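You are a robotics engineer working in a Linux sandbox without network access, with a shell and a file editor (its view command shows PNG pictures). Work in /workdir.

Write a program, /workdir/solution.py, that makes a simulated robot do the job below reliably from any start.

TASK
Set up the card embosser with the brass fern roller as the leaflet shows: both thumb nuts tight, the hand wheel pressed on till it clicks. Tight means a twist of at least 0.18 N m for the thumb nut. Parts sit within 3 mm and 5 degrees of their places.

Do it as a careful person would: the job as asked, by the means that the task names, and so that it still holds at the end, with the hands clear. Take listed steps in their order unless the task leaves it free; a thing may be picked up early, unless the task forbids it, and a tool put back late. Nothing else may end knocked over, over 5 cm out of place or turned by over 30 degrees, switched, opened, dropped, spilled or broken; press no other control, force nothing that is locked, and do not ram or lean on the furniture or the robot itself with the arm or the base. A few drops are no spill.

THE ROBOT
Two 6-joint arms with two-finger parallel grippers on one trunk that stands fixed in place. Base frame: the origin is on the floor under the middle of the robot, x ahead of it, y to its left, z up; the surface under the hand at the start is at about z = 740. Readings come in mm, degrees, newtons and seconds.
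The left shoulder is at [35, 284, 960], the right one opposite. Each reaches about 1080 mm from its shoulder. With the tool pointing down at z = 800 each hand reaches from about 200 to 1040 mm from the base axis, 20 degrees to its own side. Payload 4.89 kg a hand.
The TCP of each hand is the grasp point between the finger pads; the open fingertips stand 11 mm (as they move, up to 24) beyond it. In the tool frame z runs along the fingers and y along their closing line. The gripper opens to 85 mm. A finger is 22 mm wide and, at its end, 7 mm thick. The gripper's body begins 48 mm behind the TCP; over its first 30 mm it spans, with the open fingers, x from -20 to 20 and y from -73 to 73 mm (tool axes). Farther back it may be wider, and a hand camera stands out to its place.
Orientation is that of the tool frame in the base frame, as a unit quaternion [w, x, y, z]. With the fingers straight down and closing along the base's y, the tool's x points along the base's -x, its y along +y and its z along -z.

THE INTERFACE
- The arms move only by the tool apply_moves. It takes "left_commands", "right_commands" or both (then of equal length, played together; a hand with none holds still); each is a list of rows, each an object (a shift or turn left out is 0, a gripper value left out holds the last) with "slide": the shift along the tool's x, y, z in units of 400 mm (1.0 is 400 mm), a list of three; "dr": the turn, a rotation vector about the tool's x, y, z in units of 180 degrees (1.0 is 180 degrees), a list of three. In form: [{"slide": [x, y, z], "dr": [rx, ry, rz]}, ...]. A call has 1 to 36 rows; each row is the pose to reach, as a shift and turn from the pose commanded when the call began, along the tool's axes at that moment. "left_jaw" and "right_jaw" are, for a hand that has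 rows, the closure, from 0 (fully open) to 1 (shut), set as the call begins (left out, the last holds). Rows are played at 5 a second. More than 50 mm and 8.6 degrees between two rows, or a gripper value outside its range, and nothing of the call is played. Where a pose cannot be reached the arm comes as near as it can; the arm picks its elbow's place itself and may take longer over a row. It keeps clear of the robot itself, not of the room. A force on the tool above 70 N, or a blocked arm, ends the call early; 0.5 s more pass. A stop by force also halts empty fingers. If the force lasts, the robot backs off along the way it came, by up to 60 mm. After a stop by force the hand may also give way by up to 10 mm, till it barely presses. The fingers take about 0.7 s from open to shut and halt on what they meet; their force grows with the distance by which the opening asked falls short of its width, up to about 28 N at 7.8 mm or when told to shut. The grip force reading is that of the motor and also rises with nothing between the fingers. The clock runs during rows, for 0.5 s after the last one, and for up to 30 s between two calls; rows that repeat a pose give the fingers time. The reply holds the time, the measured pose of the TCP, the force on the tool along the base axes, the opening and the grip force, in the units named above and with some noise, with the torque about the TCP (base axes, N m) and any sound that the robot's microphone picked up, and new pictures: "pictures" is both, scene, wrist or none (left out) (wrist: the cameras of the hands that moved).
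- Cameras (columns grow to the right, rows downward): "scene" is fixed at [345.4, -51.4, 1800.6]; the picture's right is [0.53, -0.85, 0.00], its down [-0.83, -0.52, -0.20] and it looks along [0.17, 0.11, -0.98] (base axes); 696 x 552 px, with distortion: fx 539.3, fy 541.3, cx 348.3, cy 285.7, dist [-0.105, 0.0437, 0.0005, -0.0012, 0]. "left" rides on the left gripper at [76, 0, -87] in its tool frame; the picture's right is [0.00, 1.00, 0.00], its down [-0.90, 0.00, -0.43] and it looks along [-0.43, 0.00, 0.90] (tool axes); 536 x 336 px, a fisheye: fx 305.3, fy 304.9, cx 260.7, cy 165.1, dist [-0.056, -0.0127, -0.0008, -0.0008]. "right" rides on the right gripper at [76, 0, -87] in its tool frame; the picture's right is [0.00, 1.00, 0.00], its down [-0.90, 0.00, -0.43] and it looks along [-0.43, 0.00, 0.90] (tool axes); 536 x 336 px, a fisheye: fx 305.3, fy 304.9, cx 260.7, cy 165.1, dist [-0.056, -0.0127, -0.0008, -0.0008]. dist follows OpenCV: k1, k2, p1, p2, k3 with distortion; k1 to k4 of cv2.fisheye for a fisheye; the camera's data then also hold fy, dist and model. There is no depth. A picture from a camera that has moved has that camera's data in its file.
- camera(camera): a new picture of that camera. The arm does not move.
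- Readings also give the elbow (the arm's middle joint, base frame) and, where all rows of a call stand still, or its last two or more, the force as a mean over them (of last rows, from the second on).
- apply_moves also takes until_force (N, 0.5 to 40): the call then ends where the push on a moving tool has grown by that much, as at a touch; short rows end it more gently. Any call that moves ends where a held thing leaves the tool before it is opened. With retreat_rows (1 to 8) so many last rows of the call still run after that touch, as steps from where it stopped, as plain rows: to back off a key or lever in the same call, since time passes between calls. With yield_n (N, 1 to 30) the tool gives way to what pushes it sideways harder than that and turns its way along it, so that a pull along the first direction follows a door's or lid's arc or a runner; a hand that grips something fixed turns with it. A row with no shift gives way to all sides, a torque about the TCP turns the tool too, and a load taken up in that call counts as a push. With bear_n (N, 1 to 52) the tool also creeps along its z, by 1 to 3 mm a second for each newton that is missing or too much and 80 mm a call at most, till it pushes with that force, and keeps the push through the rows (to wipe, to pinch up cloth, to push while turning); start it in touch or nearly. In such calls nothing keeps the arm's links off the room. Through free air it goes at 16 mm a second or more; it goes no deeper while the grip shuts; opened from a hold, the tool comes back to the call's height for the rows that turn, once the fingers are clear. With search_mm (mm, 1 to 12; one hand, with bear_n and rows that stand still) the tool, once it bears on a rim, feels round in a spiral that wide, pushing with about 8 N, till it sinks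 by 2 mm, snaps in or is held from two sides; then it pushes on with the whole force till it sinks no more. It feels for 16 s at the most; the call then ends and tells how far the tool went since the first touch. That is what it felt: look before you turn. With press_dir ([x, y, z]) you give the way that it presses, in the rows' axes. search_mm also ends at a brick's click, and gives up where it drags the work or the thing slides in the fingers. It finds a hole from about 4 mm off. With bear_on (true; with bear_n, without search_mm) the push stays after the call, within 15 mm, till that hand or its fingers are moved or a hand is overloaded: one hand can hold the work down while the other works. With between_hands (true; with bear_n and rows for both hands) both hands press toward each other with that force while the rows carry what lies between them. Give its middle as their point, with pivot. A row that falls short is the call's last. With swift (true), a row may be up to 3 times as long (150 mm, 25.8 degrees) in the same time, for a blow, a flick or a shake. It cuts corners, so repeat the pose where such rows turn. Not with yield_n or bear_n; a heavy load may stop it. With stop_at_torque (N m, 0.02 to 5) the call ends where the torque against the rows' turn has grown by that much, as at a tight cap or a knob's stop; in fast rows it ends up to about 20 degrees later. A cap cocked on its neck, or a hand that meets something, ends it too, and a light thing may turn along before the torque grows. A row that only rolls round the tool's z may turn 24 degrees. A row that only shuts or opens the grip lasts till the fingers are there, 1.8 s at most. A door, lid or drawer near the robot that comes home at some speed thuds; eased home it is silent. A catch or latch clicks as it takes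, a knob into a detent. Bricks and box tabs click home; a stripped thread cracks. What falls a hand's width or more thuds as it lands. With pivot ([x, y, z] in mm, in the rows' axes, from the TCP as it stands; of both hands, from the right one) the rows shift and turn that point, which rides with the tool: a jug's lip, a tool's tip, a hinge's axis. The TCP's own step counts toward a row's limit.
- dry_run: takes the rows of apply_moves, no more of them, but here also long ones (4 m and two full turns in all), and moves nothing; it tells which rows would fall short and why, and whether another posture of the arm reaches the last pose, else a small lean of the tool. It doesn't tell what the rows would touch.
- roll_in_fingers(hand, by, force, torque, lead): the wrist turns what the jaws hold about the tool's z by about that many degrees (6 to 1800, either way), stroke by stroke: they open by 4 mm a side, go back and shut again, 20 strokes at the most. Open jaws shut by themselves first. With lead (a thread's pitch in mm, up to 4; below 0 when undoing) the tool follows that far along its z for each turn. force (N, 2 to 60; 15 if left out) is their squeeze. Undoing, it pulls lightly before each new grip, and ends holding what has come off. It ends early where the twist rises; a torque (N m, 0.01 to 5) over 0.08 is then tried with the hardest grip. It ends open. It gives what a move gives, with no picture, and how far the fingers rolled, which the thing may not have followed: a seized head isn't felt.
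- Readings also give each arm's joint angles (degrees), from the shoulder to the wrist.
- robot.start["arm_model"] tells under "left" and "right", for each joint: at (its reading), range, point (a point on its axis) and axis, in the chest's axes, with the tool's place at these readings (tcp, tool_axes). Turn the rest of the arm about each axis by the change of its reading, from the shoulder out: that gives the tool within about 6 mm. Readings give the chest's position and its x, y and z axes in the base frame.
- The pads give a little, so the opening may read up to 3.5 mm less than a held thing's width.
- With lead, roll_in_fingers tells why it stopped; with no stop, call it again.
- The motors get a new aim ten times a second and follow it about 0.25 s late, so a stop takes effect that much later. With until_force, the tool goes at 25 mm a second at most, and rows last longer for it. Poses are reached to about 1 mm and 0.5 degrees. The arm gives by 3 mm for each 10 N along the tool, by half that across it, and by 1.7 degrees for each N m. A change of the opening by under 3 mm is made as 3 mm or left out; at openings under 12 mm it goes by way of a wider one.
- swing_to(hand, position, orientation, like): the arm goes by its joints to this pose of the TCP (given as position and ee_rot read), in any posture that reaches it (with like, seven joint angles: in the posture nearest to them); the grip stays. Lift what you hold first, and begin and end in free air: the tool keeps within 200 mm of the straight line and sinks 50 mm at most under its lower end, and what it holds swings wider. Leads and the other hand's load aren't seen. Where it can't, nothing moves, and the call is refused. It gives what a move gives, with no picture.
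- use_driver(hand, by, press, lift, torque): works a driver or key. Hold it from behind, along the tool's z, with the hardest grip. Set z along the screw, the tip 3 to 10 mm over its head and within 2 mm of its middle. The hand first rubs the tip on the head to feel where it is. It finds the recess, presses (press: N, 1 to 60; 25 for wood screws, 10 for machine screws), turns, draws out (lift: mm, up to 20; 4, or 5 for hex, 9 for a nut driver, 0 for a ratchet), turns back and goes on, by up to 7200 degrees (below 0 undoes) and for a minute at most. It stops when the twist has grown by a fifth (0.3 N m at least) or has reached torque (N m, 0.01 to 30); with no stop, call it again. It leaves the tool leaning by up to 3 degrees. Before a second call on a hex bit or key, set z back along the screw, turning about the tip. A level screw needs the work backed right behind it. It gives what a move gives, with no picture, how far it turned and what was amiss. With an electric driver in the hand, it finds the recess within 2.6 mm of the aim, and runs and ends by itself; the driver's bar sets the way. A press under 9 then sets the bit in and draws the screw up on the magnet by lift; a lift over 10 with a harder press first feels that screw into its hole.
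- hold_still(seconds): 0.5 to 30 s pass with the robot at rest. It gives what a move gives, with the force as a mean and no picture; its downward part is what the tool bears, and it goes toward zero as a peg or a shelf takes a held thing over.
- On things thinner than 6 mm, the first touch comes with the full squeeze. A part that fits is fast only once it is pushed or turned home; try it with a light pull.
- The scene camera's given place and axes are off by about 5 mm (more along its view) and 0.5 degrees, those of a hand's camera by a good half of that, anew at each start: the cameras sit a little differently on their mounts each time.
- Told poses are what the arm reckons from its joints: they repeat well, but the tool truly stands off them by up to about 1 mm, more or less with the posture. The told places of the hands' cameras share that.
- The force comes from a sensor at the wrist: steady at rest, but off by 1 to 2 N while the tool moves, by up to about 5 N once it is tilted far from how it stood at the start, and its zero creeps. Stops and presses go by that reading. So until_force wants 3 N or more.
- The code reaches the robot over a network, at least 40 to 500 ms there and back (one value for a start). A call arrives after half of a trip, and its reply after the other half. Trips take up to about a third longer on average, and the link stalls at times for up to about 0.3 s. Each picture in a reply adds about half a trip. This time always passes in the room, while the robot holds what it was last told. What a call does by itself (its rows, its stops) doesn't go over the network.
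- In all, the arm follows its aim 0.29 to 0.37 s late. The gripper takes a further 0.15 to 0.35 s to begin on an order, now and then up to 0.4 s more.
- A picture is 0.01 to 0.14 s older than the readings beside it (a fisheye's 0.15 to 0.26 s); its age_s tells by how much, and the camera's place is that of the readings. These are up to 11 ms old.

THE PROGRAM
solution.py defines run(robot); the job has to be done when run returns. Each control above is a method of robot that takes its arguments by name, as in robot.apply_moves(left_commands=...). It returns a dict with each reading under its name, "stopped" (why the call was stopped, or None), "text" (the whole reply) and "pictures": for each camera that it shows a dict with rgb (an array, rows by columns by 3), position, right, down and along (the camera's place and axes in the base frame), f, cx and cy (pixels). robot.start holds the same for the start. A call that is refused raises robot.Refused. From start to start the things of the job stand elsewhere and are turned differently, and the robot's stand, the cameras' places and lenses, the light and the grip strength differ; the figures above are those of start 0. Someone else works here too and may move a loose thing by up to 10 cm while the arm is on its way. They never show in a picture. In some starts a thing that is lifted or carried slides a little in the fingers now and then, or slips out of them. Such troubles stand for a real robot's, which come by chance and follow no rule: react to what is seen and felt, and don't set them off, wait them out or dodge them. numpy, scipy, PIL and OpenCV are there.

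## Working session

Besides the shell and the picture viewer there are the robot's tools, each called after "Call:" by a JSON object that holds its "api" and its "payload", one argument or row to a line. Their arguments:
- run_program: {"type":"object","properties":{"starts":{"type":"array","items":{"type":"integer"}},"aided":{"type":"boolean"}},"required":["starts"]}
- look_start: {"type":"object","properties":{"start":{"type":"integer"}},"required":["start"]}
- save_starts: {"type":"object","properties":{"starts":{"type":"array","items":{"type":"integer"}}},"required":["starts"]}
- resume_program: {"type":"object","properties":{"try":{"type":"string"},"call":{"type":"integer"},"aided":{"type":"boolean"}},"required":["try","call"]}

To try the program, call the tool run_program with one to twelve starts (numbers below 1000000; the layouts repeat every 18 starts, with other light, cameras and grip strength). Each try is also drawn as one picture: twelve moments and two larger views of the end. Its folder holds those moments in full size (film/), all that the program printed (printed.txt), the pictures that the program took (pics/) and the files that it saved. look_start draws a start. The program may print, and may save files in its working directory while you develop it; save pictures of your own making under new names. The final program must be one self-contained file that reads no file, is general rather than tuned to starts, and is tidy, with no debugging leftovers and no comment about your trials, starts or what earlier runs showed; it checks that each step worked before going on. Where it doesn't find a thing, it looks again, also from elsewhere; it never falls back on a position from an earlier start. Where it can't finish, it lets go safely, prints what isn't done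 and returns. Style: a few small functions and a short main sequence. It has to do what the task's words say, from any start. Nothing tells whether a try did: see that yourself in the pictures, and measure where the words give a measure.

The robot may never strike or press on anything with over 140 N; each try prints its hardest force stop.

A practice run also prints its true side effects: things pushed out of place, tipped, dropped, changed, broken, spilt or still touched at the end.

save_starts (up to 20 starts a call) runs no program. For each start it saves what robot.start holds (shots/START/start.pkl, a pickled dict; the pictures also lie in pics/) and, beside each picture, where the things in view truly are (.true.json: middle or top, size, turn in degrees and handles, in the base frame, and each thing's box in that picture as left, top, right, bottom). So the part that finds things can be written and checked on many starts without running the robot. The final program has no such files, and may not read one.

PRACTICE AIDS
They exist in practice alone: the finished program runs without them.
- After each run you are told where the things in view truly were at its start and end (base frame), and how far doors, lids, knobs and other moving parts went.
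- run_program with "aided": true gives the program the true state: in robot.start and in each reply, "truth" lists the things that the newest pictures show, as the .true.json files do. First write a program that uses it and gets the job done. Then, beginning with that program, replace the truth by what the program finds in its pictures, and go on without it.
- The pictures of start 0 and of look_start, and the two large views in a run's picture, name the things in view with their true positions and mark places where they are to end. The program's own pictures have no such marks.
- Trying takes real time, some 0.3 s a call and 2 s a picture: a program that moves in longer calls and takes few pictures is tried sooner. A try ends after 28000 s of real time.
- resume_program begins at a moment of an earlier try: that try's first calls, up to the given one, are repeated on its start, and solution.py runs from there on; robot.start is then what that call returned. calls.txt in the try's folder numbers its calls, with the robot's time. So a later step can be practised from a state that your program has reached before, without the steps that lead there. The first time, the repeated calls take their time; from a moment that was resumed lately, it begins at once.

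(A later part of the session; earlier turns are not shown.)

```bash
cd /workdir && cat src/c_vision.py
```

```text
# ---------------------------------------------------------------- seeing

WOOD = np.float32([182, 145, 96])


def tints(rgb):
    """How red, how blue and how light the colours are."""
    log = np.log(rgb + 6)
    return log[..., 0] - log[..., 1], log[..., 2] - log[..., 1], log.mean(-1)


def balanced(rgb):
    """The picture, made good where its red is burnt out, and with the bench's wood in its usual colour."""
    rgb = rgb.astype(np.float32)
    burnt = (rgb[..., 0] > 248) & (rgb[..., 2] < 200)
    rgb[burnt, 0] = np.maximum(rgb[burnt, 0], 1.25 * rgb[burnt, 1])
    red, blue, _ = tints(rgb)
    wood = rgb[(abs(red - 0.25) < 0.2) & (abs(blue + 0.45) < 0.25)]
    return rgb * WOOD / np.float32(np.percentile(wood, 80, axis=0)) if len(wood) > 3000 else rgb


def camera_axes(picture, origin):
    axes = Rotation.from_matrix(np.array([picture[k] for k in ('right', 'down', 'along')]).T)
    return pose(origin, axes.as_rotvec(degrees=True))


class View:
    """A hand camera's picture. The mount leads from the TCP to the camera; the fingers hide some of it."""

    def __init__(self, picture, tcp, mount, fingers):
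        self.lens, self.mount, self.fingers = picture, mount, fingers
        self.image = cv2.GaussianBlur(balanced(picture['rgb']), (0, 0), 0.6)
        self.told = camera_axes(picture, tcp)

    @property
    def at(self):
        return self.told @ self.mount

    @property
    def eye(self):
        return self.at[:3, 3]

    def pixels(self, points):
        """Where points, given in the camera's axes, show in the picture."""
        lens, r = self.lens, np.hypot(points[:, 0], points[:, 1]) + 1e-9
        angle = np.minimum(np.arctan2(r, points[:, 2]), 1.4)
        scale = angle * np.polyval([*lens['dist'][::-1], 1], angle ** 2) / r
        return (lens['cx'], lens['cy']) + points[:, :2] * scale[:, None] * (lens['f'], lens['fy'])

    def ray(self, pixel):
        lens = self.lens
        K = np.array([[lens['f'], 0, lens['cx']], [0, lens['fy'], lens['cy']], [0, 0, 1]])
        flat = cv2.fisheye.undistortPoints(np.array([[pixel]], float), K, np.array(lens['dist'], float))[0, 0]
        return self.at[:3, :3] @ (*flat, 1)

    def on_level(self, pixel, height):
        """The point at this height that a pixel shows."""
        ray = self.ray(pixel)
        return self.eye + ray * (height - self.eye[2]) / min(ray[2], -1e-3)

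    def shape(self, points):
        """The convex outline that points make in the picture."""
        return cv2.convexHull(self.pixels(carry(inv(self.at), points)).astype(np.float32))

    def inside(self, pixels):
        return ((pixels > 3) & (pixels < np.array(self.image.shape[1::-1]) - 4)).all(1)


def likeness(rgb, paint):
    """From 0 to 1: how much the colours look like this paint rather than like the bench's wood."""
    red, blue, light = tints(rgb)
    grey = np.minimum((blue - red + 0.45) / 0.25, (red + 0.3) / 0.15)
    green = np.minimum((-red - 0.1) / 0.25, (0.15 - blue) / 0.1)
    return np.clip({
        'red': (red - 0.5) / 0.35,
        'yellow': (-blue - red - 0.3) / 0.5,
        'brass': (-blue - red - 0.26) / 0.2,
        'steel': grey,
        'black': np.minimum(grey, (4.75 - light) / 0.4),
        'pure green': green,
        'green': np.maximum(green, np.minimum((0.2 - red) / 0.12, (4.7 - light) / 0.4)),
    }[paint], 0, 1)


def outline(solids, eye, blockers):
    """Points on the visible outline of each painted solid, with the way along it and the way inward."""
    for solid in solids:
        facing = solid.edge_faces[..., :3] @ eye + solid.edge_faces[..., 3] > 0
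        ends = solid.points[solid.edges[facing[:, 0] != facing[:, 1]]]
        if solid.paint is None or not len(ends):
            continue
        counts = np.maximum(1, (norm(ends[:, 1] - ends[:, 0], axis=1) / 2).astype(int))
        share = np.concatenate([(np.arange(n) + 0.5) / n for n in counts])[:, None]
        first, last = np.repeat(ends, counts, axis=0).transpose(1, 0, 2)
        points = first + share * (last - first)
        shows = first_crossing(blockers, eye, points, 1.0) > 1
        for other in solids:
            if other is not solid:
                shows &= other.crossing(eye, points, 0.4) > (1e9 if other.paint == solid.paint else 1)
        if shows.any():
            yield solid.paint, points[shows], (last - first)[shows], (solid.points.mean(0) - points)[shows]


def edges_near(view, solids, T, reach, blockers):
    """For the model at T in the camera's axes: its outline's points in the picture, their paints, the
    picture's edge near each and that edge's normal, which is zero where there is none."""
    steps = np.arange(-reach - 2, reach + 2.1, 0.5)
    found = [(np.zeros((0, 3)), np.zeros(0, str), np.zeros((0, 2)), np.zeros((0, 2)))]
    for paint, points, along, inward in outline(solids, inv(T)[:3, 3], blockers):
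        here, ahead, within = (view.pixels(carry(T, points + 0.01 * way)) for way in (0, along, inward))
        normal = (ahead - here)[:, ::-1] * (1, -1)
        normal *= (np.sign(((here - within) * normal).sum(1)) / (norm(normal, axis=1) + 1e-12))[:, None]
        line = (here[:, None] + steps[:, None] * normal[:, None]).astype(np.float32)
        colours = cv2.remap(view.image, line, None, cv2.INTER_LINEAR, borderMode=cv2.BORDER_REPLICATE)
        like = -tints(colours)[2] if paint == 'dark' else likeness(colours, paint)
        if paint == 'brass':    # the etched fern has other colours, but none of them is green
            green = likeness(colours, 'pure green')
            like = np.where(green[:, -1:] > 0.5, 1 - green, like)
        leaves = np.clip(like[:, 1:-9] - like[:, 9:-1], 0, 1)
        slope = norm(colours[:, 5:-3] - colours[:, 3:-5], axis=2)
        before, peak, after = slope[:, :-2], slope[:, 1:-1], slope[:, 2:]
        merit = peak * leaves * ((peak >= before) & (peak >= after) & (peak > 5) & (leaves > 0.25))
        best = np.arange(len(points)), merit.argmax(1)
        bend = np.minimum(before[best] - 2 * peak[best] + after[best], -1e-6)
        offset = steps[best[1] + 5] + 0.25 * np.clip((before[best] - after[best]) / bend, -1, 1)
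        edge = here + offset[:, None] * normal
        columns = points, np.full(len(points), paint), edge, normal * (merit[best] > 0)[:, None]
        found.append([column[view.inside(here)] for column in columns])
    return [np.concatenate(column) for column in zip(*found)]


def fit(views, solids, T, spread, reaches, blockers=(), axes=None, mount_spread=(0,) * 6):
    """Moves the model from T till its outline lies on the pictures' edges. The spreads say how far each
    shift and turn is expected to be off: of the model, in the given axes or else in the base's, and of the
    camera's mount. Gives the pose and the share of the outline that was matched."""
    scale = np.array([*spread, *mount_spread], float)
    free = np.flatnonzero(scale)
    axes = pose(T[:3, 3]) if axes is None else axes
    hiding = [placed([*blockers, *view.fingers], inv(T)) for view in views]

    def unpack(x):
        change = np.zeros(12)
        change[free] = x * scale[free]
        return axes @ pose(change[:3], change[3:6]) @ inv(axes) @ T, pose(change[6:9], change[9:])

    def misses(x):
        model, mount = unpack(x)
        return np.concatenate([((view.pixels(carry(inv(view.at @ mount) @ model, points)) - edge) * normal).sum(1)
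                               for view, (points, _, edge, normal) in zip(views, matches)])

    x = np.zeros(len(free))
    for reach in reaches:
        model, mount = unpack(x)
        matches = [edges_near(view, solids, inv(view.at @ mount) @ model, reach, hides)
                   for view, hides in zip(views, hiding)]
        for tolerance in reach * np.array([1, 0.5, 0.3, 0.2]):
            miss = misses(x)
            slopes = np.array([(misses(x + 1e-3 * unit) - miss) / 1e-3 for unit in np.eye(len(x))])
            weight = 200 * len(views) / max(len(miss), 40) / (1 + (miss / tolerance) ** 2)
            x -= np.linalg.solve(slopes * weight @ slopes.T + np.eye(len(x)), slopes * weight @ miss + x)
    _, paints, _, normals = (np.concatenate(column) for column in zip(*matches))
    hits = [((abs(misses(x)) < 1) & normals.any(1))[paints == paint] for paint in set(paints)]
    score = sum(hit.mean() * min(len(hit), 30) for hit in hits) / max(sum(min(len(hit), 30) for hit in hits), 20)
    model, mount = unpack(x)
    if any(mount_spread):
        views[0].mount[:] = views[0].mount @ mount
    return model, score


def blobs(view, paint):
    """The convex outlines of the picture's patches of this paint."""
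    mask = (likeness(view.image, paint) > 0.5).astype(np.uint8)
    if paint == 'brass':
        mask = cv2.morphologyEx(mask, cv2.MORPH_CLOSE, np.ones((7, 7), np.uint8))
    mask = cv2.morphologyEx(mask, cv2.MORPH_OPEN, np.ones((3, 3), np.uint8))
    contours = cv2.findContours(mask, cv2.RETR_EXTERNAL, cv2.CHAIN_APPROX_NONE)[0]
    return [cv2.convexHull(c).astype(np.float32) for c in contours if cv2.contourArea(c) > 30]


def middle(polygon):
    m = cv2.moments(polygon)
    return np.array([m['m10'], m['m01']]) / max(m['m00'], 1e-9)


def overlap(a, b):
    both = cv2.intersectConvexConvex(a, b)[0]
    return both / max(cv2.contourArea(a) + cv2.contourArea(b) - both, 1)


def lay_on(view, blob, corners, T):
    """Shifts a body level from T so that it shows over the blob. Gives its pose and the overlap."""
    centre = carry(T, corners).mean(0)
    goal = view.on_level(middle(blob), centre[2])
    T = pose(goal - centre) @ T
    T = pose(goal - view.on_level(middle(view.shape(carry(T, corners))), centre[2])) @ T
    return T, overlap(view.shape(carry(T, corners)), blob)


def headings(view, blob, corners, rest, span):
    """The poses, turned from this rest on the table, that cover a blob better than their neighbours."""
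    if lay_on(view, blob, corners, raised(rest, TABLE))[1] < 0.2:
        return []
    yaws = range(-span // 2, span // 2, 10) or [0]
    tried = [lay_on(view, blob, corners, pose((0, 0, TABLE), (0, 0, yaw)) @ rest) for yaw in yaws]
    cover = np.array([share for _, share in tried])
    peaks = (cover >= np.roll(cover, 1)) & (cover >= np.roll(cover, -1)) & (cover > max(cover.max() - 0.1, 0.45))
    return [tried[i] for i in np.flatnonzero(peaks)]


def resting(views, kind, shows, blockers):
    """The parts of this kind that the pictures show at rest on the table or in their stands."""
    rests = [(pose(kind.stand * UP), kind.rests[0][2])] * bool(kind.stand)
    rests += [(kind.lying(tilt, spin), span) for tilt, spin, span in kind.rests]
    rests = [(rest, span, 0.9 if rank else 1) for rank, (rest, span) in enumerate(rests)]
    parts = []
    for view, (paint, corners) in product(views, kind.marks.items()):
        for blob in blobs(view, paint):
            point = view.on_level(middle(blob), TABLE + 15)
            if shows(view, point) and not any(p.score > 0.7 and norm(p.at[:2, 3] - point[:2]) < 20 for p in parts):
                for rest, span, likely in rests:
                    for T, cover in headings(view, blob, corners, rest, span):
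                        T, score = fit(views, kind.solids, T, (8, 8, 0.6, 0, 0, min(span, 8)), (6, 3, 2), blockers)
                        hover = T[2, 3] - TABLE - rest[2, 3]
                        score *= likely * min(cover / 0.75, 1) * min(1.25 - abs(hover) / 8, 1)
                        parts.append(Part(kind, raised(T, -hover), score))
    return parts


def askew(views, kind, shows, blockers):
    """The parts of this kind that two pictures show lying anyhow."""
    parts, centre = [], (kind.body.min(0) + kind.body.max(0)) / 2
    attitudes = [pose(turn=turn) @ pose(-centre) for turn in Rotation.random(1200).as_rotvec(degrees=True)]
    for pair in product(*(blobs(view, kind.paint) for view in views)):
        rays = np.array([view.ray(middle(blob)) for view, blob in zip(views, pair)])
        lengths = np.linalg.lstsq(rays.T * SIDES, views[1].eye - views[0].eye, rcond=None)[0]
        ends = [view.eye + length * ray for view, length, ray in zip(views, lengths, rays)]
        point = np.mean(ends, axis=0)

        def cover(T):
            return np.mean([overlap(view.shape(carry(T, kind.body) + point), blob) for view, blob in zip(views, pair)])

        if (norm(ends[0] - ends[1]) < np.ptp(kind.body, axis=0).max() / 3 and all(shows(view, point) for view in views)
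                and max(map(cover, attitudes[:30])) > 0.25):
            for T in sorted(attitudes, key=cover)[-20:]:
                at, score = fit(views, kind.solids, pose(point) @ T, (6, 6, 6, 12, 12, 12), (10, 6, 3, 2), blockers)
                parts.append(Part(kind, at, score))
    return parts


def distinct(parts):
    """Of parts that are said to lie in one place, the best seen one."""
    kept = []
    for part in sorted(parts, key=lambda part: -part.score):
        if part.score > 0.3 and all(norm(part.middle[:2] - other.middle[:2]) > 22 for other in kept):
            kept.append(part)
    return kept
```

```bash
cd /workdir && cat src/d_arm.py src/e_bench.py
```

```text
# ---------------------------------------------------------------- the arms

REACH = 810         # upper arm and forearm, a little short of straight
MOST_LEAN = 63
CAMERA = pose((76, 0, -87), (0, -25.5, 0))
WRIST = 70          # the wrist and the forearm's end lie within this of the lines between the wrist's joints
DETOURS = sorted(box((0, -50, -100, -150, -240), (0, -80, 80), (0, 40, 100, 170, 260)), key=norm)


@lru_cache
def hand_skin(width):
    """Points all over the gripper at this opening, in the tool's axes."""
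    tip, half = fingertip(width), width / 2
    boxes = [((-20, 20), (-60 - half / 3, 60 + half / 3), (-96, -50)), ((-56, -30), (-19, 19), (-123, -85)),
             ((62, 97), (-14, 14), (-118, -85))]
    for s in SIDES:
        boxes += [((-11, 11), (s * half, s * (half + 7.5)), (tip - 38, tip)),
                  ((-9, 9), (s * (half + 7), s * (half + 14)), (tip - 40, tip - 6)),
                  ((-17, 17), (s * half, s * (half + 32)), (tip - 70, tip - 43))]
    return np.vstack([skin(*b) for b in boxes] + [drum('z', 38, range(-200, -100, 12), sides=16)])


def aimed(place, yaw=0, lean=0):
    """A tool pose that points down, turned by yaw and then leaning ahead."""
    return pose(place) @ about('z', yaw) @ about('y', -lean) @ DOWN


def lean_of(T):
    return angle_between(T[:3, 2], -UP)


class Hand:
    def __init__(self, robot, name):
        self.robot, self.name, self.side = robot, name, 1 if name == 'left' else -1
        self.base = np.add(robot.start['chest position'], robot.start['arm_model'][name]['point'][0])
        self.home = aimed((440, self.side * 470, 1060))
        self.frame = None               # the embosser's frame as this hand reckons it
        self.load = self.hold = None    # the part it holds, and that part's pose in the tool's axes
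        self.lost = None                # a part that has just slipped out
        self.misses = []                # tool poses at which it failed to grip a part
        self.read(robot.start)
        tcp, eye = self.at[:3, 3], self.picture['position']
        self.mount = inv(camera_axes(self.picture, tcp)) @ camera_axes(self.picture, eye)

    def read(self, reply):
        w, *xyz = reply[self.name + '_ee_rot']
        self.at = pose(reply[self.name + '_position'], Rotation.from_quat([*xyz, w]).as_rotvec(degrees=True))
        self.width = reply[self.name + '_gripper_width']
        self.force = np.array(reply[self.name + '_force'])
        self.torque = np.array(reply[self.name + '_ft_torque'])
        self.stopped, self.heard = reply.get('stopped'), str(reply.get('heard', ''))
        self.picture = reply.get('pictures', {}).get(self.name)
        self.reply = reply  #DEV

    def heading(self, T):
        """The way the arm points, seen from above, at a tool pose."""
        x, y = (T[:3, 3] - 242 * T[:3, 2] - self.base)[:2]
        return np.degrees(np.arctan2(y, x) + self.side * np.arcsin(min(134 / np.hypot(x, y), 1)))

    def roll(self, T):
        """How far the last joint is turned from its middle at a tool pose."""
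        yaw = np.degrees(np.arctan2(-T[1, 0] - T[0, 1], T[1, 1] - T[0, 0]))
        return (yaw - self.heading(T) + 180) % 360 - 180

    def wrist(self, T):
        """The wrist's three joints at a tool pose, outermost first."""
        heading = np.radians(self.heading(T))
        across = np.array([-np.sin(heading), np.cos(heading), 0])
        outer, ahead = T[:3, 3] - 242 * T[:3, 2], np.cross(T[:3, 2], across)
        second = outer - 100 * ahead / norm(ahead)
        return np.array([outer, second, second + self.side * 134 * across])

    def stretch(self, T):
        return norm(self.wrist(T)[2] - self.base)

    def effort(self, T):
        """What a tool pose costs in stretch, lean and roll; infinite where the arm can't take it."""
        stretch, lean, roll = self.stretch(T), lean_of(T), abs(self.roll(T))
        if stretch > REACH or lean > MOST_LEAN or roll > 155:
            return np.inf
        return stretch / 30 + max(stretch - 770, 0) / 3 + lean / 2 + roll / 15

    def room(self, T, width, obstacles, load=()):
        """How much room the hand, its wrist and its load have at a tool pose."""
        joints = self.wrist(T)
        return min(clearance(carry(T, np.vstack([hand_skin(round(width)), *load])), obstacles),
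                   clearance(np.vstack(np.linspace(joints[:2], joints[1:], 4)), obstacles, WRIST + 20) - WRIST)

    def line(self, A, B, step=40):
        """Poses from A to B that are one row apart. The wrist unwinds rather than pass through its limit."""
        def numbers(T):
            axis = np.cross(-UP, T[:3, 2])
            return np.r_[T[:3, 3], axis / (norm(axis) + 1e-12) * lean_of(T), self.heading(T) + self.roll(T)]
        a, b = numbers(A), numbers(B)
        count = int(max(norm((b - a)[:3]) / step, (norm((b - a)[3:6]) + abs(b - a)[6]) / 8)) + 1
        return [pose(x[:3], x[3:6]) @ about('z', x[6]) @ DOWN for x in np.linspace(a, b, count + 1)[1:]]

    def drawn_in(self, T):
        """The pose, moved toward the shoulder as far as is needed to reach it."""
        inward = np.r_[(self.base - T[:3, 3])[:2], 0]
        for _ in range(4):
            T = pose(max(self.stretch(T) - REACH + 3, 0) * inward / norm(inward)) @ T
        return T

    def toll(self, A, B):
        """The length of a move. With a load it counts for more where that would fall far, or off the bench."""
        if not self.load:
            return apart(A, B)
        x, _, z = np.linspace(*((T @ self.hold - self.frame)[:3, 3] for T in (A, B)), 7)[1::2].T
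        return apart(A, B) * np.mean(1 + (z / 50) ** 2 + (np.minimum(x + 110 - z, 0) / 20) ** 2)

    def route(self, goal, obstacles):
        """The cheapest way to the goal, with two corners at most, that keeps clear of the obstacles.
        It passes close to them only near its ends, unless there is no other way."""
        load = [carry(self.hold, self.load.kind.skin)] if self.load else []
        ends = [(T, self.room(T, self.width, obstacles, load)) for T in (self.at, goal)]

        def clear(A, B, margin):
            return all(self.stretch(T) < REACH + 4 and self.room(T, self.width, obstacles, load)
                       >= min(margin, *(room - 1 + max(apart(T, end) - 20, 0) / 8 for end, room in ends))
                       for T in self.line(A, B, 15))

        corners = [[end] + [self.drawn_in(pose(shift) @ end) for shift in DETOURS[1:]] for end, _ in ends]
        reached = lru_cache(None)(lambda end, i, margin: i == 0 or clear(corners[end][0], corners[end][i], margin))
        ways = [((i, j), (self.at, A, B, goal)) for (i, A), (j, B) in product(*map(enumerate, corners))]
        ways.sort(key=lambda way: sum(map(self.toll, way[1], way[1][1:])))
        for margin, ((i, j), stops) in product((15, 6), ways):
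            if reached(0, i, margin) and reached(1, j, margin) and clear(*stops[1:3], margin):
                return [T for A, B in zip(stops, stops[1:]) if A is not B for T in self.line(A, B) + [B]]
        raise Trouble(f'the {self.name} hand has no clear way')

    def play(self, poses, width=None, **options):
        """Moves through the poses, and stops early where the robot does."""
        if width is not None:
            options[self.name + '_jaw'] = float(np.clip((84.8 - width) / 84.8, 0, 1))
        for first in range(0, len(poses), 36):
            steps = [inv(self.at) @ T for T in poses[first:first + 36]]
            rows = [{'slide': list(T[:3, 3] / 400), 'dr': list(turn_of(T) / 180)} for T in steps]
            try:
                self.read(self.robot.apply_moves(**{self.name + '_commands': rows}, **options))
            except self.robot.Refused as refusal:
                raise Trouble(f'a move was refused: {refusal}')
            if 'leant' in self.reply['text']:  #DEV
                log('   LEANT:', [line for line in self.reply['text'].split('\n') if 'leant' in line], self.at)  #DEV
            if self.stopped or self.heard:  #DEV
                log('   stopped:', str(self.stopped)[:100], self.heard)  #DEV
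            if self.load and (self.width < 8 or 'left the tool' in str(self.stopped)):
                self.lost, self.load = self.load, None
                self.lost.at = self.at @ self.hold
                raise Trouble(f'the {self.lost.kind.name} slipped out of the fingers')
            if self.stopped:
                break

    def go(self, goal, step=40, **options):
        self.play(self.line(self.at, goal, step) + [goal], **options)

    def settle(self, goal):
        """Goes to a pose, and corrects what is left of the error."""
        for _ in range(3):
            self.go(goal, step=15)
            if apart(self.at, goal) < 0.4:
                break

    def bear(self, force, way, **options):
        self.play([self.at] * 8, bear_n=force, press_dir=list(self.at[:3, :3].T @ way), **options)

    def look(self):
        self.play([self.at], pictures='wrist')
        tip, half = fingertip(self.width), self.width / 2
        fingers = [Solid(box((-w, w), (s * half, s * (half + thick)), z)).at(self.at) for s in SIDES
                   for w, thick, z in ((11, 12, (tip - 40, tip)), (18, 32, (tip - 80, tip - 38)))]
        return View(self.picture, self.at[:3, 3], self.mount, fingers)


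# ---------------------------------------------------------------- what lies where

# From where the bench is looked over: the hand, its place in the frame's axes and its yaw.
LOOKOUTS = ((1, -130, -260, 0), (0, -150, 230, 0), (1, -170, 0, 0), (1, 40, -400, 45), (0, 40, 400, -45),
            (1, -40, -160, 80), (0, -40, 160, -80))
# From where the frame is measured: a yaw, with the leans and distances to choose from.
FRAME_VIEWS = ((-60, (10, 25, 40), (270, 330)), (0, (-15, 0, 15), (300, 350)), (0, (30, 40), (230, 270)),
               (50, (0, 15, 30), (220, 260)), (90, (10, 25), (230, 290)))


class Bench:
    """What is known of the things on the bench."""

    def __init__(self, robot):
        self.hands = [Hand(robot, 'left'), Hand(robot, 'right')]
        self.frame = None
        self.fixed = [TABLE_TOP]    # solids to keep clear of that are no parts
        self.tall = []              # solids that hide what is behind them: the frame and the leaflet
        self.stands = {}            # the cradle and the chock
        self.loose, self.fitted = [], []

    def furnish(self, frame, leaflet=None):
        self.frame, self.tall = frame, placed(FRAME, frame)
        self.fixed = [TABLE_TOP, WALL.at(frame), *self.tall]
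        if leaflet is not None:
            self.tall += placed(LEAFLET, leaflet)
            self.fixed += placed(LEAFLET_BULK, leaflet)

    def note_stand(self, part):
        if part.kind in STANDS and abs(part.at[2, 3] - TABLE - part.kind.stand) < 3:
            self.stands[part.kind] = placed(STANDS[part.kind], part.at)

    def parts(self, but=None):
        return [solid for part in self.loose + self.fitted if part is not but for solid in part.solids]

    def obstacles(self, but=None):
        return [*self.fixed, *chain(*self.stands.values()), *self.parts(but)]

    def covers(self, but=None):
        return self.tall + self.parts(but)

    def shows(self, view, point, but=None):
        """Whether a point is over the bench, with nothing known on the sight line to it."""
        place = carry(inv(self.frame), point)
        return ((place[:2] > BENCH[0]).all() and (place[:2] < BENCH[1]).all() and 0 < place[2] < 170
                and first_crossing(self.covers(but) + view.fingers, view.eye, point)[0] > 1.01)

    def travel(self, hand, goal, width=None):
        """Moves a hand through free air, with the other one out of the way. The fingers narrow to the given
        width before the move, or widen to it afterwards."""
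        other = self.hands[self.hands[0] is hand]
        if apart(other.at, other.home) > 30 and goal is not hand.home:
            self.travel(other, other.home)
        if width is not None and width < hand.width - 2:
            hand.play([hand.at] * 4, width)
        hand.play(hand.route(goal, self.obstacles(hand.load)))
        if apart(hand.at, goal) > 8:
            raise Trouble(f'the {hand.name} hand was stopped on its way')
        if width is not None and width > hand.width + 2:
            hand.play([goal] * 4, width)

    def look_from(self, hand, T):
        self.travel(hand, T, 85)
        return hand.look()

    def viewpoints(self, hand, target, ways):
        """Of the ways (yaw, lean, distance) to look at a point, the tool poses that are free and in reach."""
        obstacles = self.obstacles()
        for yaw, lean, distance in ways:
            T = backed(aimed(target, yaw, lean) @ pose(turn=turn_of(CAMERA)), distance) @ inv(CAMERA)
            if hand.effort(T) < np.inf and hand.stretch(T) < REACH - 10 and hand.room(T, 85, obstacles) > 15:
                yield T


def find_frame(bench):
    for x, y in ((600, 0), (560, 110), (560, -110), (640, 50)):
        view = bench.look_from(bench.hands[1], aimed((x, y, 1110), lean=-3))
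        corners = np.vstack([solid.points for solid in FRAME])
        starts = [T for blob in blobs(view, 'pure green') for T, _ in headings(view, blob, corners, np.eye(4), 60)]
        fits = [fit([view], FRAME, T, (20, 20, 0, 0, 0, 10), (12, 8, 4, 2)) for T in starts]
        frame, score = max(fits, key=lambda f: f[1], default=(None, 0))
        log('frame', score, frame)  #DEV
        if score > 0.45:
            return bench.furnish(frame)
    raise Trouble('the frame is not to be seen')


def find_leaflet(bench, views):
    """Finds the leaflet that stands behind the frame, so as to keep clear of it. False if it doesn't show."""
    starts = [bench.frame @ pose((x, y, 0)) for x in (85, 115) for y in range(-150, 151, 25)]
    fits = [fit(views, LEAFLET, T, (20, 20, 0, 0, 0, 4), (14, 6, 3), placed(FRAME, bench.frame)) for T in starts]
    leaflet, score = max(fits, key=lambda f: f[1])
    log('leaflet', score, leaflet, sorted(round(f[1], 2) for f in fits)[-4:])  #DEV
    bench.furnish(bench.frame, leaflet)
    return score > 0.4


def calibrate(bench, hand):
    """Looks at the empty frame from several sides to learn its place and how the camera is mounted."""
    views, target = [], carry(bench.frame, (0, 0, 70))
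    for yaw, leans, distances in FRAME_VIEWS:
        poses = bench.viewpoints(hand, target, product([-hand.side * yaw], leans, distances))
        views += [bench.look_from(hand, T) for T in islice(poses, 1)]
    hand.frame, score = fit(views, FRAME, bench.frame, (5, 5, 0, 0, 0, 2), (10, 6, 3, 2, 2),
                            mount_spread=(2, 2, 5, 0.3, 0.3, 0.3))
    log('calibrated', hand.name, len(views), score, hand.frame, hand.mount)  #DEV
    if score < 0.35:
        raise Trouble(f"the {hand.name} camera's pictures of the frame don't agree")


def look_round(bench):
    for which, x, y, yaw in LOOKOUTS:
        hand = bench.hands[which]
        yield bench.look_from(hand, hand.drawn_in(aimed(carry(bench.frame, (x, y, 320)), yaw)))


def survey(bench, views):
    """Goes through pictures of the bench till all the parts have been seen well."""
    kinds, seen = [kind for kind, _ in STEPS], []
    for count, view in enumerate(views, 1):
        seen = distinct(seen + [part for kind in set(kinds) for part in resting([view], kind, bench.shows, bench.tall)])
        parts = [part for kind in set(kinds) for part in [p for p in seen if p.kind is kind][:kinds.count(kind)]]
        log('survey', [(p.kind.name, round(p.score, 2), p.at) for p in seen])  #DEV
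        if count >= 2 and len(parts) == len(kinds) and min(part.score for part in parts) > 0.45:
            break
    bench.loose = parts
    for part in parts:
        bench.note_stand(part)


def close_views(bench, part):
    """A hand and its two pictures of a part's place, from near by and from different sides. Chance has a share
    in the choice, so that a second look is seldom from where the first was."""
    covers, points = bench.covers(part), carry(part.at, part.kind.skin)
    ways, spots = list(product(range(-135, 136, 45), (-10, 15, 35, 50), (210, 280, 350))), []
    for hand in bench.hands:
        for T in bench.viewpoints(hand, part.middle, ways):
            eye = (T @ CAMERA)[:3, 3]
            sight, hidden = eye - part.middle, np.mean(first_crossing(covers, eye, points) < 1)
            cost = hand.effort(T) + 80 * hidden + norm(sight) / 10 + abs(lean_of(T) - 15) + np.random.uniform(0, 6)
            if part.kind is WHEEL:      # only its faces tell which way round it is
                cost += 2 * max(30 - abs(angle_between(sight, part.at[:3, 1]) - 90), 0)
            spots.append((cost, hand, T, sight))
    pairs = [(a[0] + b[0] + abs(angle_between(a[3], b[3]) - 55) / 2, a[1], a[2], b[2])
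             for a, b in product(spots, spots) if a[1] is b[1] and angle_between(a[3], b[3]) > 25]
    _, hand, *poses = min(pairs, key=lambda pair: pair[0], default=(0, None))
    return hand, [bench.look_from(hand, T) for T in sorted(poses, key=lambda T: apart(T, hand.at))]


def recognise(bench, views, part, seat):
    """The part as the pictures show it, or None. It may lie at rest, in its seat, where it was, or anyhow."""
    kind, covers, obstacles = part.kind, bench.covers(part), bench.obstacles(part)

    def shows(view, point):
        return bench.shows(view, point, part)

    def near(hint, reaches=(8, 4, 2), bonus=0):
        at, score = fit(views, kind.solids, hint, (3,) * 6, reaches, covers)
        return Part(kind, at, score + bonus)

    def propped(parts):
        """Those that touch something and have not sunk into it."""
        return [Part(kind, p.at, 0.8 * p.score) for p in parts if clearance(carry(p.at, kind.skin), obstacles) < 3
                and clearance(carry(p.at, kind.corners), obstacles) > -3]

    found = resting(views, kind, shows, covers) + propped([near(part.at)])
    if apart(part.at, seat) < 100:
        seated = way_in(kind, seat, 0 if part.fast else kind.slack / 2)
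        found += [near(seated), near(seated, (3, 2), 0.05)]     # a narrow search strays less
    if max((p.score for p in found), default=0) < 0.45:
        tilted = [near(part.at @ pose(turn=(x, y, 0)), (12, 8, 4, 2)) for x, y in product((-7, 0, 7), (-14, 0, 14))]
        found += propped(tilted + askew(views, kind, shows, covers))
    others = [other for other in bench.loose + bench.fitted if other is not part and other.kind is kind]
    found = [p for p in distinct(found) if all(norm(p.middle - other.middle) > 15 for other in others)]
    log('recognise', kind.name, part.at, [(round(p.score, 2), p.at) for p in found])  #DEV
    return max(found, key=lambda p: p.score - norm(p.middle - part.middle) / 500, default=None)


def inspect(bench, part, seat):
    """Looks at a part from near by and notes how it lies. False if it isn't there."""
    for _ in range(3):
        hand, views = close_views(bench, part)
        seen = recognise(bench, views, part, hand.frame @ seat) if views else None
        keep(bench, views, part, seen)  #DEV
        if not seen:
            return False
        as_thought = norm(seen.middle - part.middle) < 40 and part.kind.askance(seen.at, part.at) < 30
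        part.at, part.score, part.frame = seen.at, seen.score, hand.frame
        bench.note_stand(part)
        if as_thought:
            break
    return True


def patches(bench, view, part):
    """Places where a picture shows the part's paint, in about its size, on nothing that is known."""
    for blob in blobs(view, part.kind.paint):
        far = view.on_level(middle(blob), TABLE + 10)
        point = view.eye + (far - view.eye) * min(first_crossing(bench.covers(part), view.eye, far, 0)[0] - 0.03, 1)
        if bench.shows(view, point, part) and lay_on(view, blob, part.kind.body, pose(point))[1] > 0.2:
            yield point


def find(bench, part, seat):
    """Finds a part where it was, or else anywhere on the bench."""
    if inspect(bench, part, seat):
        return
    last, tried = part.at, []
    for view in look_round(bench):
        for point in list(patches(bench, view, part)):
            if sum(norm(point - other) < 30 for other in tried) < 2:
                tried.append(point)
                part.at = pose(point)
                if inspect(bench, part, seat):
                    return
    part.at = last
    raise Trouble(f'the {part.kind.name} is not to be seen')
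```

```bash
cd /workdir && cat src/f_plan.py src/g_job.py
```

```text
# ---------------------------------------------------------------- choosing hands and grips

LIFT = 40           # how far a part is lifted before it is carried
DROP = 2.5          # how far a part may be let fall where the fingers meet the table first
STAND_OFF = 45      # from this far back the hand comes to a grip
LINE_UP = 12        # this far clear of the embosser a part is lined up with its seat
UNWOUND, WOUND = 145, -120      # a stroke on a nut takes the wrist from one of these rolls to the other


@dataclass(eq=False)
class Plan:
    cost: float
    hand: Hand
    grip: Grip
    start: np.ndarray = None    # the part where it lies, in axes that suit the grip
    goal: np.ndarray = None     # the part where it is taken to


def by_cost(plans):
    return sorted((plan for plan in plans if plan.cost < np.inf), key=lambda plan: plan.cost)


def from_above(at, grip):
    return lean_of(at @ grip.tool) < MOST_LEAN and carry(at, grip.tips)[:, 2].min() > TABLE + 1.2


def grip_room(hand, at, grip, obstacles):
    """How much room a hand has while it comes to a part that lies so, grips it and lifts it."""
    tool = at @ grip.tool
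    stages = [(backed(tool, back), grip.opening) for back in (0, 20, STAND_OFF)]
    stages += [(raised(tool, lift), grip.width) for lift in (0, LIFT / 2, LIFT)]
    if max(hand.effort(T) for T, _ in stages) == np.inf or hand.room(tool, grip.opening, [TABLE_TOP]) < 1:
        return -np.inf
    return min(hand.room(*stage, [s for s in obstacles if s is not TABLE_TOP]) for stage in stages)


def takes(bench, part, choices):
    """The ways in which a hand reaches these grips on a part where it lies, whatever stands round it.
    A way like one that has failed costs more, and is left out once it has failed three times."""
    def cost(hand, T):
        failed = sum(apart(T, miss) < 15 and norm(turn_of(inv(miss) @ T)) < 25 for miss in hand.misses)
        return hand.effort(T) + (20 * failed if failed < 3 else np.inf)

    starts = [(part.at @ turn, grip) for turn, grip in product(part.kind.turns, choices)]
    return by_cost(Plan(grip.cost + cost(hand, start @ grip.tool), hand, grip, start)
                   for start, grip in starts if from_above(start, grip) for hand in bench.hands)


def with_room(plans, part, obstacles):
    """Those of the plans that have room to take the part; the less room, the more they cost."""
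    for plan in plans:
        room = grip_room(plan.hand, plan.start, plan.grip, obstacles)
        if room > 2.5 and plan.hand.room(plan.start @ plan.grip.tool, plan.grip.opening, part.solids) > 2:
            plan.cost += 2 * max(12 - room, 0)
            yield plan


def eased(plan, obstacles):
    """The plan with the hand turned a little off square to the part, where that gives it more room."""
    tips = pose((0, 0, fingertip(plan.grip.width) - 4))

    def turned(turn):
        skew = norm(turn[::2])
        grip = Grip(plan.grip.tool @ tips @ pose(turn=turn) @ inv(tips), plan.grip.width + skew / 8, plan.grip.cost)
        room = grip_room(plan.hand, plan.start, grip, obstacles) if from_above(plan.start, grip) else -np.inf
        return min(room, 6) - skew / 8, turn, Plan(plan.cost + skew, plan.hand, grip, plan.start)

    best = turned(np.zeros(3))
    for spread in np.linspace(8, 1, 80):
        best = max(best, turned(np.clip(np.random.normal(best[1], spread), -15, 15)), key=lambda tried: tried[0])
    return best[2]


def hemmed_in(bench, part):
    """Whether no hand could take a part where it lies, were the embosser built."""
    obstacles = [*bench.fixed, *chain(*bench.stands.values()), ASSEMBLED.at(bench.frame)]
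    return not any(with_room(takes(bench, part, part.kind.moving), part, obstacles))


def seating(hand, kind, grip, seat, obstacles):
    """How a hand that holds a part so best brings it into its seat. The cost is infinite if it can't."""
    def poses(goal):
        return [way_in(kind, goal, distance) @ grip.tool for distance in (0, kind.entry + LINE_UP)]

    def cost(goal):
        unwound = abs(hand.roll(goal @ grip.tool) - UNWOUND) / 5 if kind is NUT else 0
        return max(map(hand.effort, poses(goal))) + unwound

    goals = [hand.frame @ seat @ turn for turn in kind.turns]
    for plan in by_cost(Plan(cost(goal), hand, grip, goal=goal) for goal in goals if from_above(goal, grip)):
        room = min(hand.room(T, grip.width + 6, obstacles) for T in poses(plan.goal))
        if room > 1.5:
            plan.cost += 3 * max(4 - room, 0)
            return plan
    return Plan(np.inf, hand, grip)


def plan_fitting(bench, part, seat, obstacles, tries=12):
    """The best way to take a part straight to its seat, or None."""
    ending = lru_cache(None)(lambda hand, grip: seating(hand, part.kind, grip, seat, obstacles))
    plans = [Plan(p.cost + ending(p.hand, p.grip).cost, p.hand, p.grip, p.start, ending(p.hand, p.grip).goal)
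             for p in takes(bench, part, part.kind.fitting)]
    return next(iter(by_cost(islice(with_room(by_cost(plans), part, obstacles), tries))), None)


def free_places(bench, part):
    """Places in the open on the bench, the handiest first; those near its front edge count as less so."""
    others = [s for s in bench.obstacles(part) if s is not TABLE_TOP]
    places = [np.r_[carry(bench.frame, (x, y, 0))[:2], TABLE]
              for x, y in product((-130, -100, -60, -20), range(-340, 341, 40))]
    gaps = [clearance(place[None] + 10 * UP, others, 100) for place in places]
    costs = [norm(place - part.at[:3, 3]) / 8 + norm(place - bench.frame[:3, 3]) / 8 - gap - place[0] / 3
             for place, gap in zip(places, gaps)]
    return [places[i] for i in np.argsort(costs) if gaps[i] > 40]


@lru_cache(None)
def laid(kind, rank, grip):
    """How a part in this grip is best laid in the rest of this rank, or None if it can't be."""
    lying = [kind.lying(*kind.rests[rank][:2]) @ turn for turn in kind.turns]
    return min((T for T in lying if from_above(raised(T, TABLE + DROP), grip)
                and carry(T @ grip.tool, hand_skin(round(grip.opening)))[:, 2].min() + DROP > 1),
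               default=None, key=lambda T: lean_of(T @ grip.tool))


def turnings(bench, part, rank, obstacles, cramped=False):
    """The ways with room to take a part so that it can be laid in the rest of this rank. Where it is cramped,
    the roomiest of the deep grips are eased."""
    ways = takes(bench, part, [grip for grip in part.kind.moving if laid(part.kind, rank, grip) is not None])
    if cramped:
        deep = [way for way in ways if way.grip.cost < 15]
        deep.sort(key=lambda way: grip_room(way.hand, way.start, way.grip, obstacles))
        ways = [eased(way, obstacles) for way in deep[-16:]]
    plans = [Plan(way.cost + lean_of(goal @ way.grip.tool) / 2, way.hand, way.grip, way.start, goal)
             for way in ways if (goal := laid(part.kind, rank, way.grip)) is not None]
    return with_room(by_cost(plans), part, obstacles)


def plan_moving(bench, part, seat):
    """A way to lay a part down in the open, in the handiest rest that can be had, so that it can be taken further."""
    kind, obstacles, places = part.kind, bench.obstacles(part), free_places(bench, part)
    others = [solid for solid in obstacles if solid is not TABLE_TOP]

    def leads_on(moved, rank):
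        return (plan_fitting(bench, moved, seat, obstacles, 1)
                or any(any(turnings(bench, moved, better, obstacles)) for better in range(rank)))

    for cramped, rank in product((False, True), range(len(kind.rests))):
        for plan, place in product(by_cost(islice(turnings(bench, part, rank, obstacles, cramped), 12))[:4], places):
            goals = [pose(place, (0, 0, yaw)) @ plan.goal for yaw in range(0, 360, 30)]
            for goal in sorted(goals, key=lambda goal: plan.hand.effort(goal @ plan.grip.tool)):
                if (grip_room(plan.hand, raised(goal, DROP), plan.grip, obstacles) > 10
                        and clearance(carry(goal, kind.skin), others) >= 20 and leads_on(Part(kind, goal), rank)):
                    return Plan(plan.cost, plan.hand, plan.grip, plan.start, goal)
    raise Trouble(f'no hand can take the {kind.name} where it lies')


# ---------------------------------------------------------------- handling the parts

TIGHT, AMPLE = 0.22, 0.32       # N m: the least twist that passes and the twist aimed at; the task asks for 0.18
FLATS = 24.8        # a nut reads narrower than this when it is held by its flats
# Where a part is tried, in turn, from the place that the pictures give for its seat.
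NUDGES = ((0, 0), (0, 0), (0, 1), (0, -1), (1, 0), (-1, 0), (0, 2), (0, -2))


def let_go(hand, opening, distance=STAND_OFF):
    """Opens the fingers so wide and draws them back."""
    if hand.load:
        hand.load.at, hand.load = hand.at @ hand.hold, None
    hand.play([hand.at] * 3 + hand.line(hand.at, backed(hand.at, distance), 15), opening)


def close_on(hand, at, grip, opening):
    """Comes down round a part that lies so and grips it."""
    tool = at @ grip.tool
    above = backed(tool, 22)
    hand.play(hand.line(hand.at, above) + hand.line(above, tool, 6) + [tool], until_force=8)
    if apart(hand.at, tool) < 2.5:
        hand.play([hand.at] * 3, 0)
        log('  gripped', inv(tool) @ hand.at, hand.width, hand.reply[hand.name + '_grasp_force'], hand.force)  #DEV
        if abs(hand.width - grip.width) < 3.5:
            return
    hand.misses.append(tool)
    let_go(hand, opening)
    raise Trouble('the fingers did not close on the part')


def onto_flats(hand, at, grip, obstacles):
    """Grips a nut anew, turned a little where there is room, till the pads lie on two of its flats. Gives its pose."""
    turns, misfit = np.arange(-22, 23, 2), 0
    for _ in range(3):
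        misfit += (26 * np.cos(np.radians(22.5 - abs(turns))) - hand.width) ** 2
        turn = turns[misfit.argmin()]
        if hand.width < FLATS or grip_room(hand, at @ about('z', turn), grip, obstacles) < 3:
            break
        at, turns = at @ about('z', turn), (turns - turn + 22.5) % 45 - 22.5
        let_go(hand, grip.opening, 22)
        close_on(hand, at, grip, grip.opening)
    return at


def take(bench, part, plan):
    """Takes a last look at a part, grips it and lifts it."""
    hand, grip = plan.hand, plan.grip
    bench.travel(hand, backed(plan.start @ grip.tool, STAND_OFF), grip.opening)
    at, score = fit([hand.look()], part.kind.solids, plan.start, (2, 2, 0.05, 0, 0, 0.5), (8, 4, 2), bench.covers(part))
    log('take', hand.name, part.kind.name, score, inv(plan.start) @ at, 'tool', at @ grip.tool, lean_of(at @ grip.tool))  #DEV
    if score < part.score / 2 or apart(at, plan.start) > 5:
        hand.misses.append(plan.start @ grip.tool)
        raise Trouble(f'the {part.kind.name} is no longer where it was')
    close_on(hand, at, grip, grip.opening)
    part.at = onto_flats(hand, at, grip, bench.obstacles(part)) if grip in NUT.fitting else at
    miss = inv(hand.at) @ part.at @ grip.tool
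    hand.load, hand.hold = part, pose(miss[:3, 3] * (1, 0, 1), turn_of(miss) * (0, 1, 0)) @ inv(grip.tool)
    hand.go(raised(hand.at, LIFT), step=15)


def check_hold(hand, view):
    """Measures how the part sits in the fingers, in case it has slid."""
    part, held = hand.load, hand.at @ hand.hold
    axes = pose(carry(held, part.kind.body).mean(0), turn_of(hand.at))

    def fitted(tilt, spread):
        start = axes @ about('y', tilt) @ inv(axes) @ held
        return fit([view], part.kind.solids, start, (2, 0.3, 2, 0, spread, 0), (12, 6, 3, 2), axes=axes)

    level = fitted(0, 0)
    tilted = max((fitted(tilt, 6) for tilt in ((0,) if level[1] > 0.4 else range(-40, 41, 10))), key=lambda f: f[1])
    at, score = tilted if tilted[1] > level[1] + 0.1 else level
    log('  hold', level[1], inv(axes) @ level[0] @ inv(held) @ axes, tilted[1], inv(axes) @ tilted[0] @ inv(held) @ axes)  #DEV
    if score > 0.25:
        hand.hold = inv(hand.at) @ at


def lower(hand, depth):
    """Lowers the held part till it touches, and lets go of it."""
    hand.go(raised(hand.at, -depth), step=5, until_force=4)
    log('  set down', hand.at @ hand.hold, hand.force)  #DEV
    let_go(hand, hand.width + 12)


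def put_down(bench, hand, place):
    bench.travel(hand, raised(place, 25) @ inv(hand.hold))
    lower(hand, 29)


def carry_low(bench, hand, place):
    """Takes the held part to a place over the frame. It stays close over the bench till it is beside the frame."""
    goal, height = place @ inv(hand.hold), (hand.at @ hand.hold)[2, 3] - TABLE
    if place[2, 3] > TABLE + height + 20:
        obstacles, load = bench.obstacles(hand.load), [carry(hand.hold, hand.load.kind.skin)]
        beside = [pose(carry(bench.frame, (x, v * y, height)) - place[:3, 3]) @ goal
                  for x, y, v in product(range(20, -101, -20), range(115, 240, 20), SIDES)]
        for T in sorted(beside, key=lambda T: hand.toll(hand.at, T) + 2 * hand.toll(T, goal)):
            if hand.effort(T) < np.inf and hand.room(T, hand.width, obstacles, load) > 18:
                bench.travel(hand, T)
                break
    bench.travel(hand, goal)


def line_up(bench, hand, goal):
    """Brings the held part just short of its seat. Gives the seat as it is seen from there."""
    part = hand.load
    carry_low(bench, hand, way_in(part.kind, goal, part.kind.entry + LINE_UP))
    view = hand.look()
    check_hold(hand, view)
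    blockers = placed(part.kind.solids, hand.at @ hand.hold) + bench.parts(part)
    frame, _ = fit([view], FRAME, hand.frame, (0.2, 0.2, 0, 0, 0, 0.05), (3, 2), blockers)
    log('  frame here', _, inv(hand.frame) @ frame)  #DEV
    return frame @ inv(hand.frame) @ goal


def turn_about(hand, axes, angle, step, **options):
    """Turns the hand about the z of the given axes."""
    angles = np.linspace(0, angle, int(abs(angle) / step) + 2)[1:]
    hand.play([axes @ about('z', a) @ inv(axes) @ hand.at for a in (*angles, angle)], **options)


def threaded(hand, stud):
    """Turns the held nut onto its stud, and tries it with a light pull."""
    turn_about(hand, stud, WOUND - hand.roll(hand.at), 8.4, bear_n=4, stop_at_torque=0.1)
    turned = hand.at
    hand.go(raised(turned, 4.5), step=1)
    log('  pulled', hand.at[2, 3] - turned[2, 3], hand.force, inv(stud) @ turned @ hand.hold)  #DEV
    if hand.at[2, 3] > turned[2, 3] + 2:
        return False
    hand.go(raised(hand.at, -3))
    return True


def feed(hand, seat, inward):
    """Moves the held part toward its seat for as long as light touches let it on. Gives the way that is left."""
    kind, goal, short = hand.load.kind, pose(1.5 * inward) @ seat @ inv(hand.hold), np.inf
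    while True:
        if kind is WHEEL and short < kind.entry:    # it has met the end of the shaft
            hand.bear(5, inward, search_mm=3)
        else:
            hand.go(goal, step=4, until_force=6, yield_n=2)
        before, short = short, (seat - hand.at @ hand.hold)[:3, 3] @ inward
        log('  in', inv(seat) @ hand.at @ hand.hold, hand.force)  #DEV
        if short < kind.slack + 2 or short > before - 1:
            return short
        goal = pose((short + 1.5) * inward) @ hand.at


def insert(bench, hand, goal):
    """Brings the held part into its seat by sight and by feel, and lets go of it there."""
    kind = hand.load.kind
    inward = goal[:3, 3] - way_in(kind, goal, 1)[:3, 3]
    for x, y in NUDGES:
        seat = pose((x, 0, y) if kind is WHEEL else (x, y, 0)) @ line_up(bench, hand, goal)
        hand.settle(way_in(kind, seat, kind.entry + 2) @ inv(hand.hold))
        log('  lined up', inv(seat) @ hand.at @ hand.hold, hand.force)  #DEV
        short = feed(hand, seat, inward)
        if short < max(kind.slack + 2, 5) and (kind is not NUT or threaded(hand, seat)):
            return let_go(hand, hand.width + 7)
        hand.go(pose(-inward * (kind.entry + LINE_UP - short)) @ hand.at, step=15)
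    raise Trouble(f'the {kind.name} does not go into its seat')


def fastening(bench, part, seat, choices):
    """The best hand and grip for working on a part in its seat."""
    obstacles = bench.obstacles(part)
    plans = by_cost(seating(hand, part.kind, grip, seat, obstacles) for hand, grip in product(bench.hands, choices))
    if not plans:
        raise Trouble(f'no hand reaches the {part.kind.name}')
    return plans[0].hand, plans[0].grip, plans[0].goal


def draw_tight(hand, idle):
    """Turns a snug nut on in small steps till the twist is ample. Gives the twist that it bore."""
    twists, peak = [0], 0
    while len(twists) < 26 and hand.roll(hand.at) > WOUND - 43 and peak < AMPLE:
        turn_about(hand, hand.at, 3, 8)
        twists.append(hand.torque[2] - idle)
        peak = np.mean(sorted(twists)[-2:])
        log('    twist', twists[-1], hand.roll(hand.at), hand.width)  #DEV
    return peak


def tighten(bench, nut, seat):
    """Screws a nut down stroke by stroke. Between strokes the fingers pass over the bridge's handle."""
    hand, grip, at = fastening(bench, nut, seat, NUT.fitting)
    bench.travel(hand, backed(at @ grip.tool, 25), 31)
    for _ in range(10):
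        idle = hand.torque[2]
        close_on(hand, raised(at, 1), grip, 31)
        turn_about(hand, hand.at, hand.roll(hand.at) - WOUND, 14, stop_at_torque=0.1)
        log('  stroke', hand.roll(hand.at), inv(at @ grip.tool)[:3] @ hand.at[:, 3], hand.force, hand.torque, hand.width)  #DEV
        nut.fast = bool(hand.stopped) and draw_tight(hand, idle) >= TIGHT
        let_go(hand, 31, 25)
        if nut.fast:
            return
        turn_about(hand, hand.at, -((UNWOUND + 10 - hand.roll(hand.at)) // 45 * 45), 22.6)
        at = at @ about('z', hand.roll(hand.at) - hand.roll(at @ grip.tool))
    raise Trouble('the thumb nut does not get tight')


def press_home(bench, wheel, seat):
    """Presses on the wheel's cap with the fingertips, harder and harder till it clicks."""
    hand, grip, at = fastening(bench, wheel, seat, PRESSING)
    bench.travel(hand, way_in(WHEEL, at, WHEEL.entry + LINE_UP) @ grip.tool, 0)
    hand.go(at @ grip.tool, step=4, until_force=5)
    for force in range(10, 43, 4):
        hand.bear(force, at[:3, 1])
        log('  press', force, inv(at @ grip.tool) @ hand.at, hand.force, hand.heard)  #DEV
        if 'snap' in hand.heard or 'click' in hand.heard:
            wheel.fast = True
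            break
    hand.go(pose(-40 * at[:3, 1]) @ hand.at, step=10)


def recover(bench):
    """After a mishap: puts a held part back or down, and reckons where a lost one has fallen."""
    for hand in bench.hands:
        with suppress(Trouble):
            if hand.load:
                put_down(bench, hand, hand.load.at)
        with suppress(Trouble):
            if hand.load:
                lower(hand, 180)
        if hand.lost:
            part, hand.lost = hand.lost, None
            while clearance(carry(part.at, part.kind.skin), bench.obstacles(part)) > 2:
                part.at = raised(part.at, -2)
            let_go(hand, 30, 30)


# ---------------------------------------------------------------- the job

def persist(bench, step, part, seat):
    """Finds a part and works on it, again and again till the step says that it is done."""
    mishaps = 0
    for _ in range(30):
        try:
            find(bench, part, seat)
            if step(bench, part, seat):
                return
        except Trouble as trouble:
            print(f'Trying again: {trouble}.')
            recover(bench)
            mishaps += 1
            if mishaps == 10:
                break
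    raise Trouble(f'the {part.kind.name} could not be fitted')


def move_clear(bench, part, seat):
    """Lays a part in the open if the embosser, once built, would bar the way to it."""
    if not hemmed_in(bench, part):
        return True
    plan = plan_moving(bench, part, seat)
    take(bench, part, plan)
    put_down(bench, plan.hand, plan.goal)


def in_seat(part, seat):
    kind, goal = part.kind, part.frame @ seat
    off = min(apart(part.at, way_in(kind, goal, short)) for short in np.linspace(0, 0 if part.fast else kind.slack, 7))
    log('in seat?', off, kind.askance(part.at, goal), inv(goal) @ part.at)  #DEV
    return off < 3 and kind.askance(part.at, goal) < 5


def fit_part(bench, part, seat):
    """Takes a part one move nearer to being in its seat, and fast where it has to be. True if it is so already."""
    fasten = {NUT: tighten, WHEEL: press_home}.get(part.kind)
    if not in_seat(part, seat):
        part.fast = False
        fitting = plan_fitting(bench, part, seat, bench.obstacles(part))
        plan = fitting or plan_moving(bench, part, seat)
        take(bench, part, plan)
        (insert if fitting else put_down)(bench, plan.hand, plan.goal)
    elif fasten and not part.fast:
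        fasten(bench, part, seat)
    else:
        return True


def prepare(bench):
    find_frame(bench)
    lookouts = look_round(bench)
    views = list(islice(lookouts, 2))
    if not find_leaflet(bench, views) and not find_leaflet(bench, views + [next(lookouts)]):
        raise Trouble('the leaflet is not to be seen')
    for hand in bench.hands:
        calibrate(bench, hand)
    bench.frame = bench.hands[1].frame
    find_leaflet(bench, views)
    survey(bench, chain(views, lookouts))
    dump(bench)  #DEV


def assemble(bench):
    for part in bench.loose:
        if hemmed_in(bench, part):
            with suppress(Trouble):
                persist(bench, move_clear, part, dict(STEPS)[part.kind])
    for kind, seat in STEPS:
        place = bench.frame @ seat
        known = [p for p in bench.loose if p.kind is kind]
        part = min(known, key=lambda p: apart(p.at, place), default=Part(kind, place))
        persist(bench, fit_part, part, seat)
        bench.loose = [p for p in bench.loose if p is not part]
        bench.fitted.append(Part(kind, place))


def run(robot):
    bench = Bench(robot)
    try:
        prepare(bench)
        assemble(bench)
        print('The embosser is set up.')
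    except Trouble as trouble:
        print(f'Stopped: {trouble}. Not fitted:', ', '.join(kind.name for kind, _ in STEPS[len(bench.fitted):]))
    for hand in bench.hands:
        with suppress(Trouble):
            bench.travel(hand, hand.home)
```

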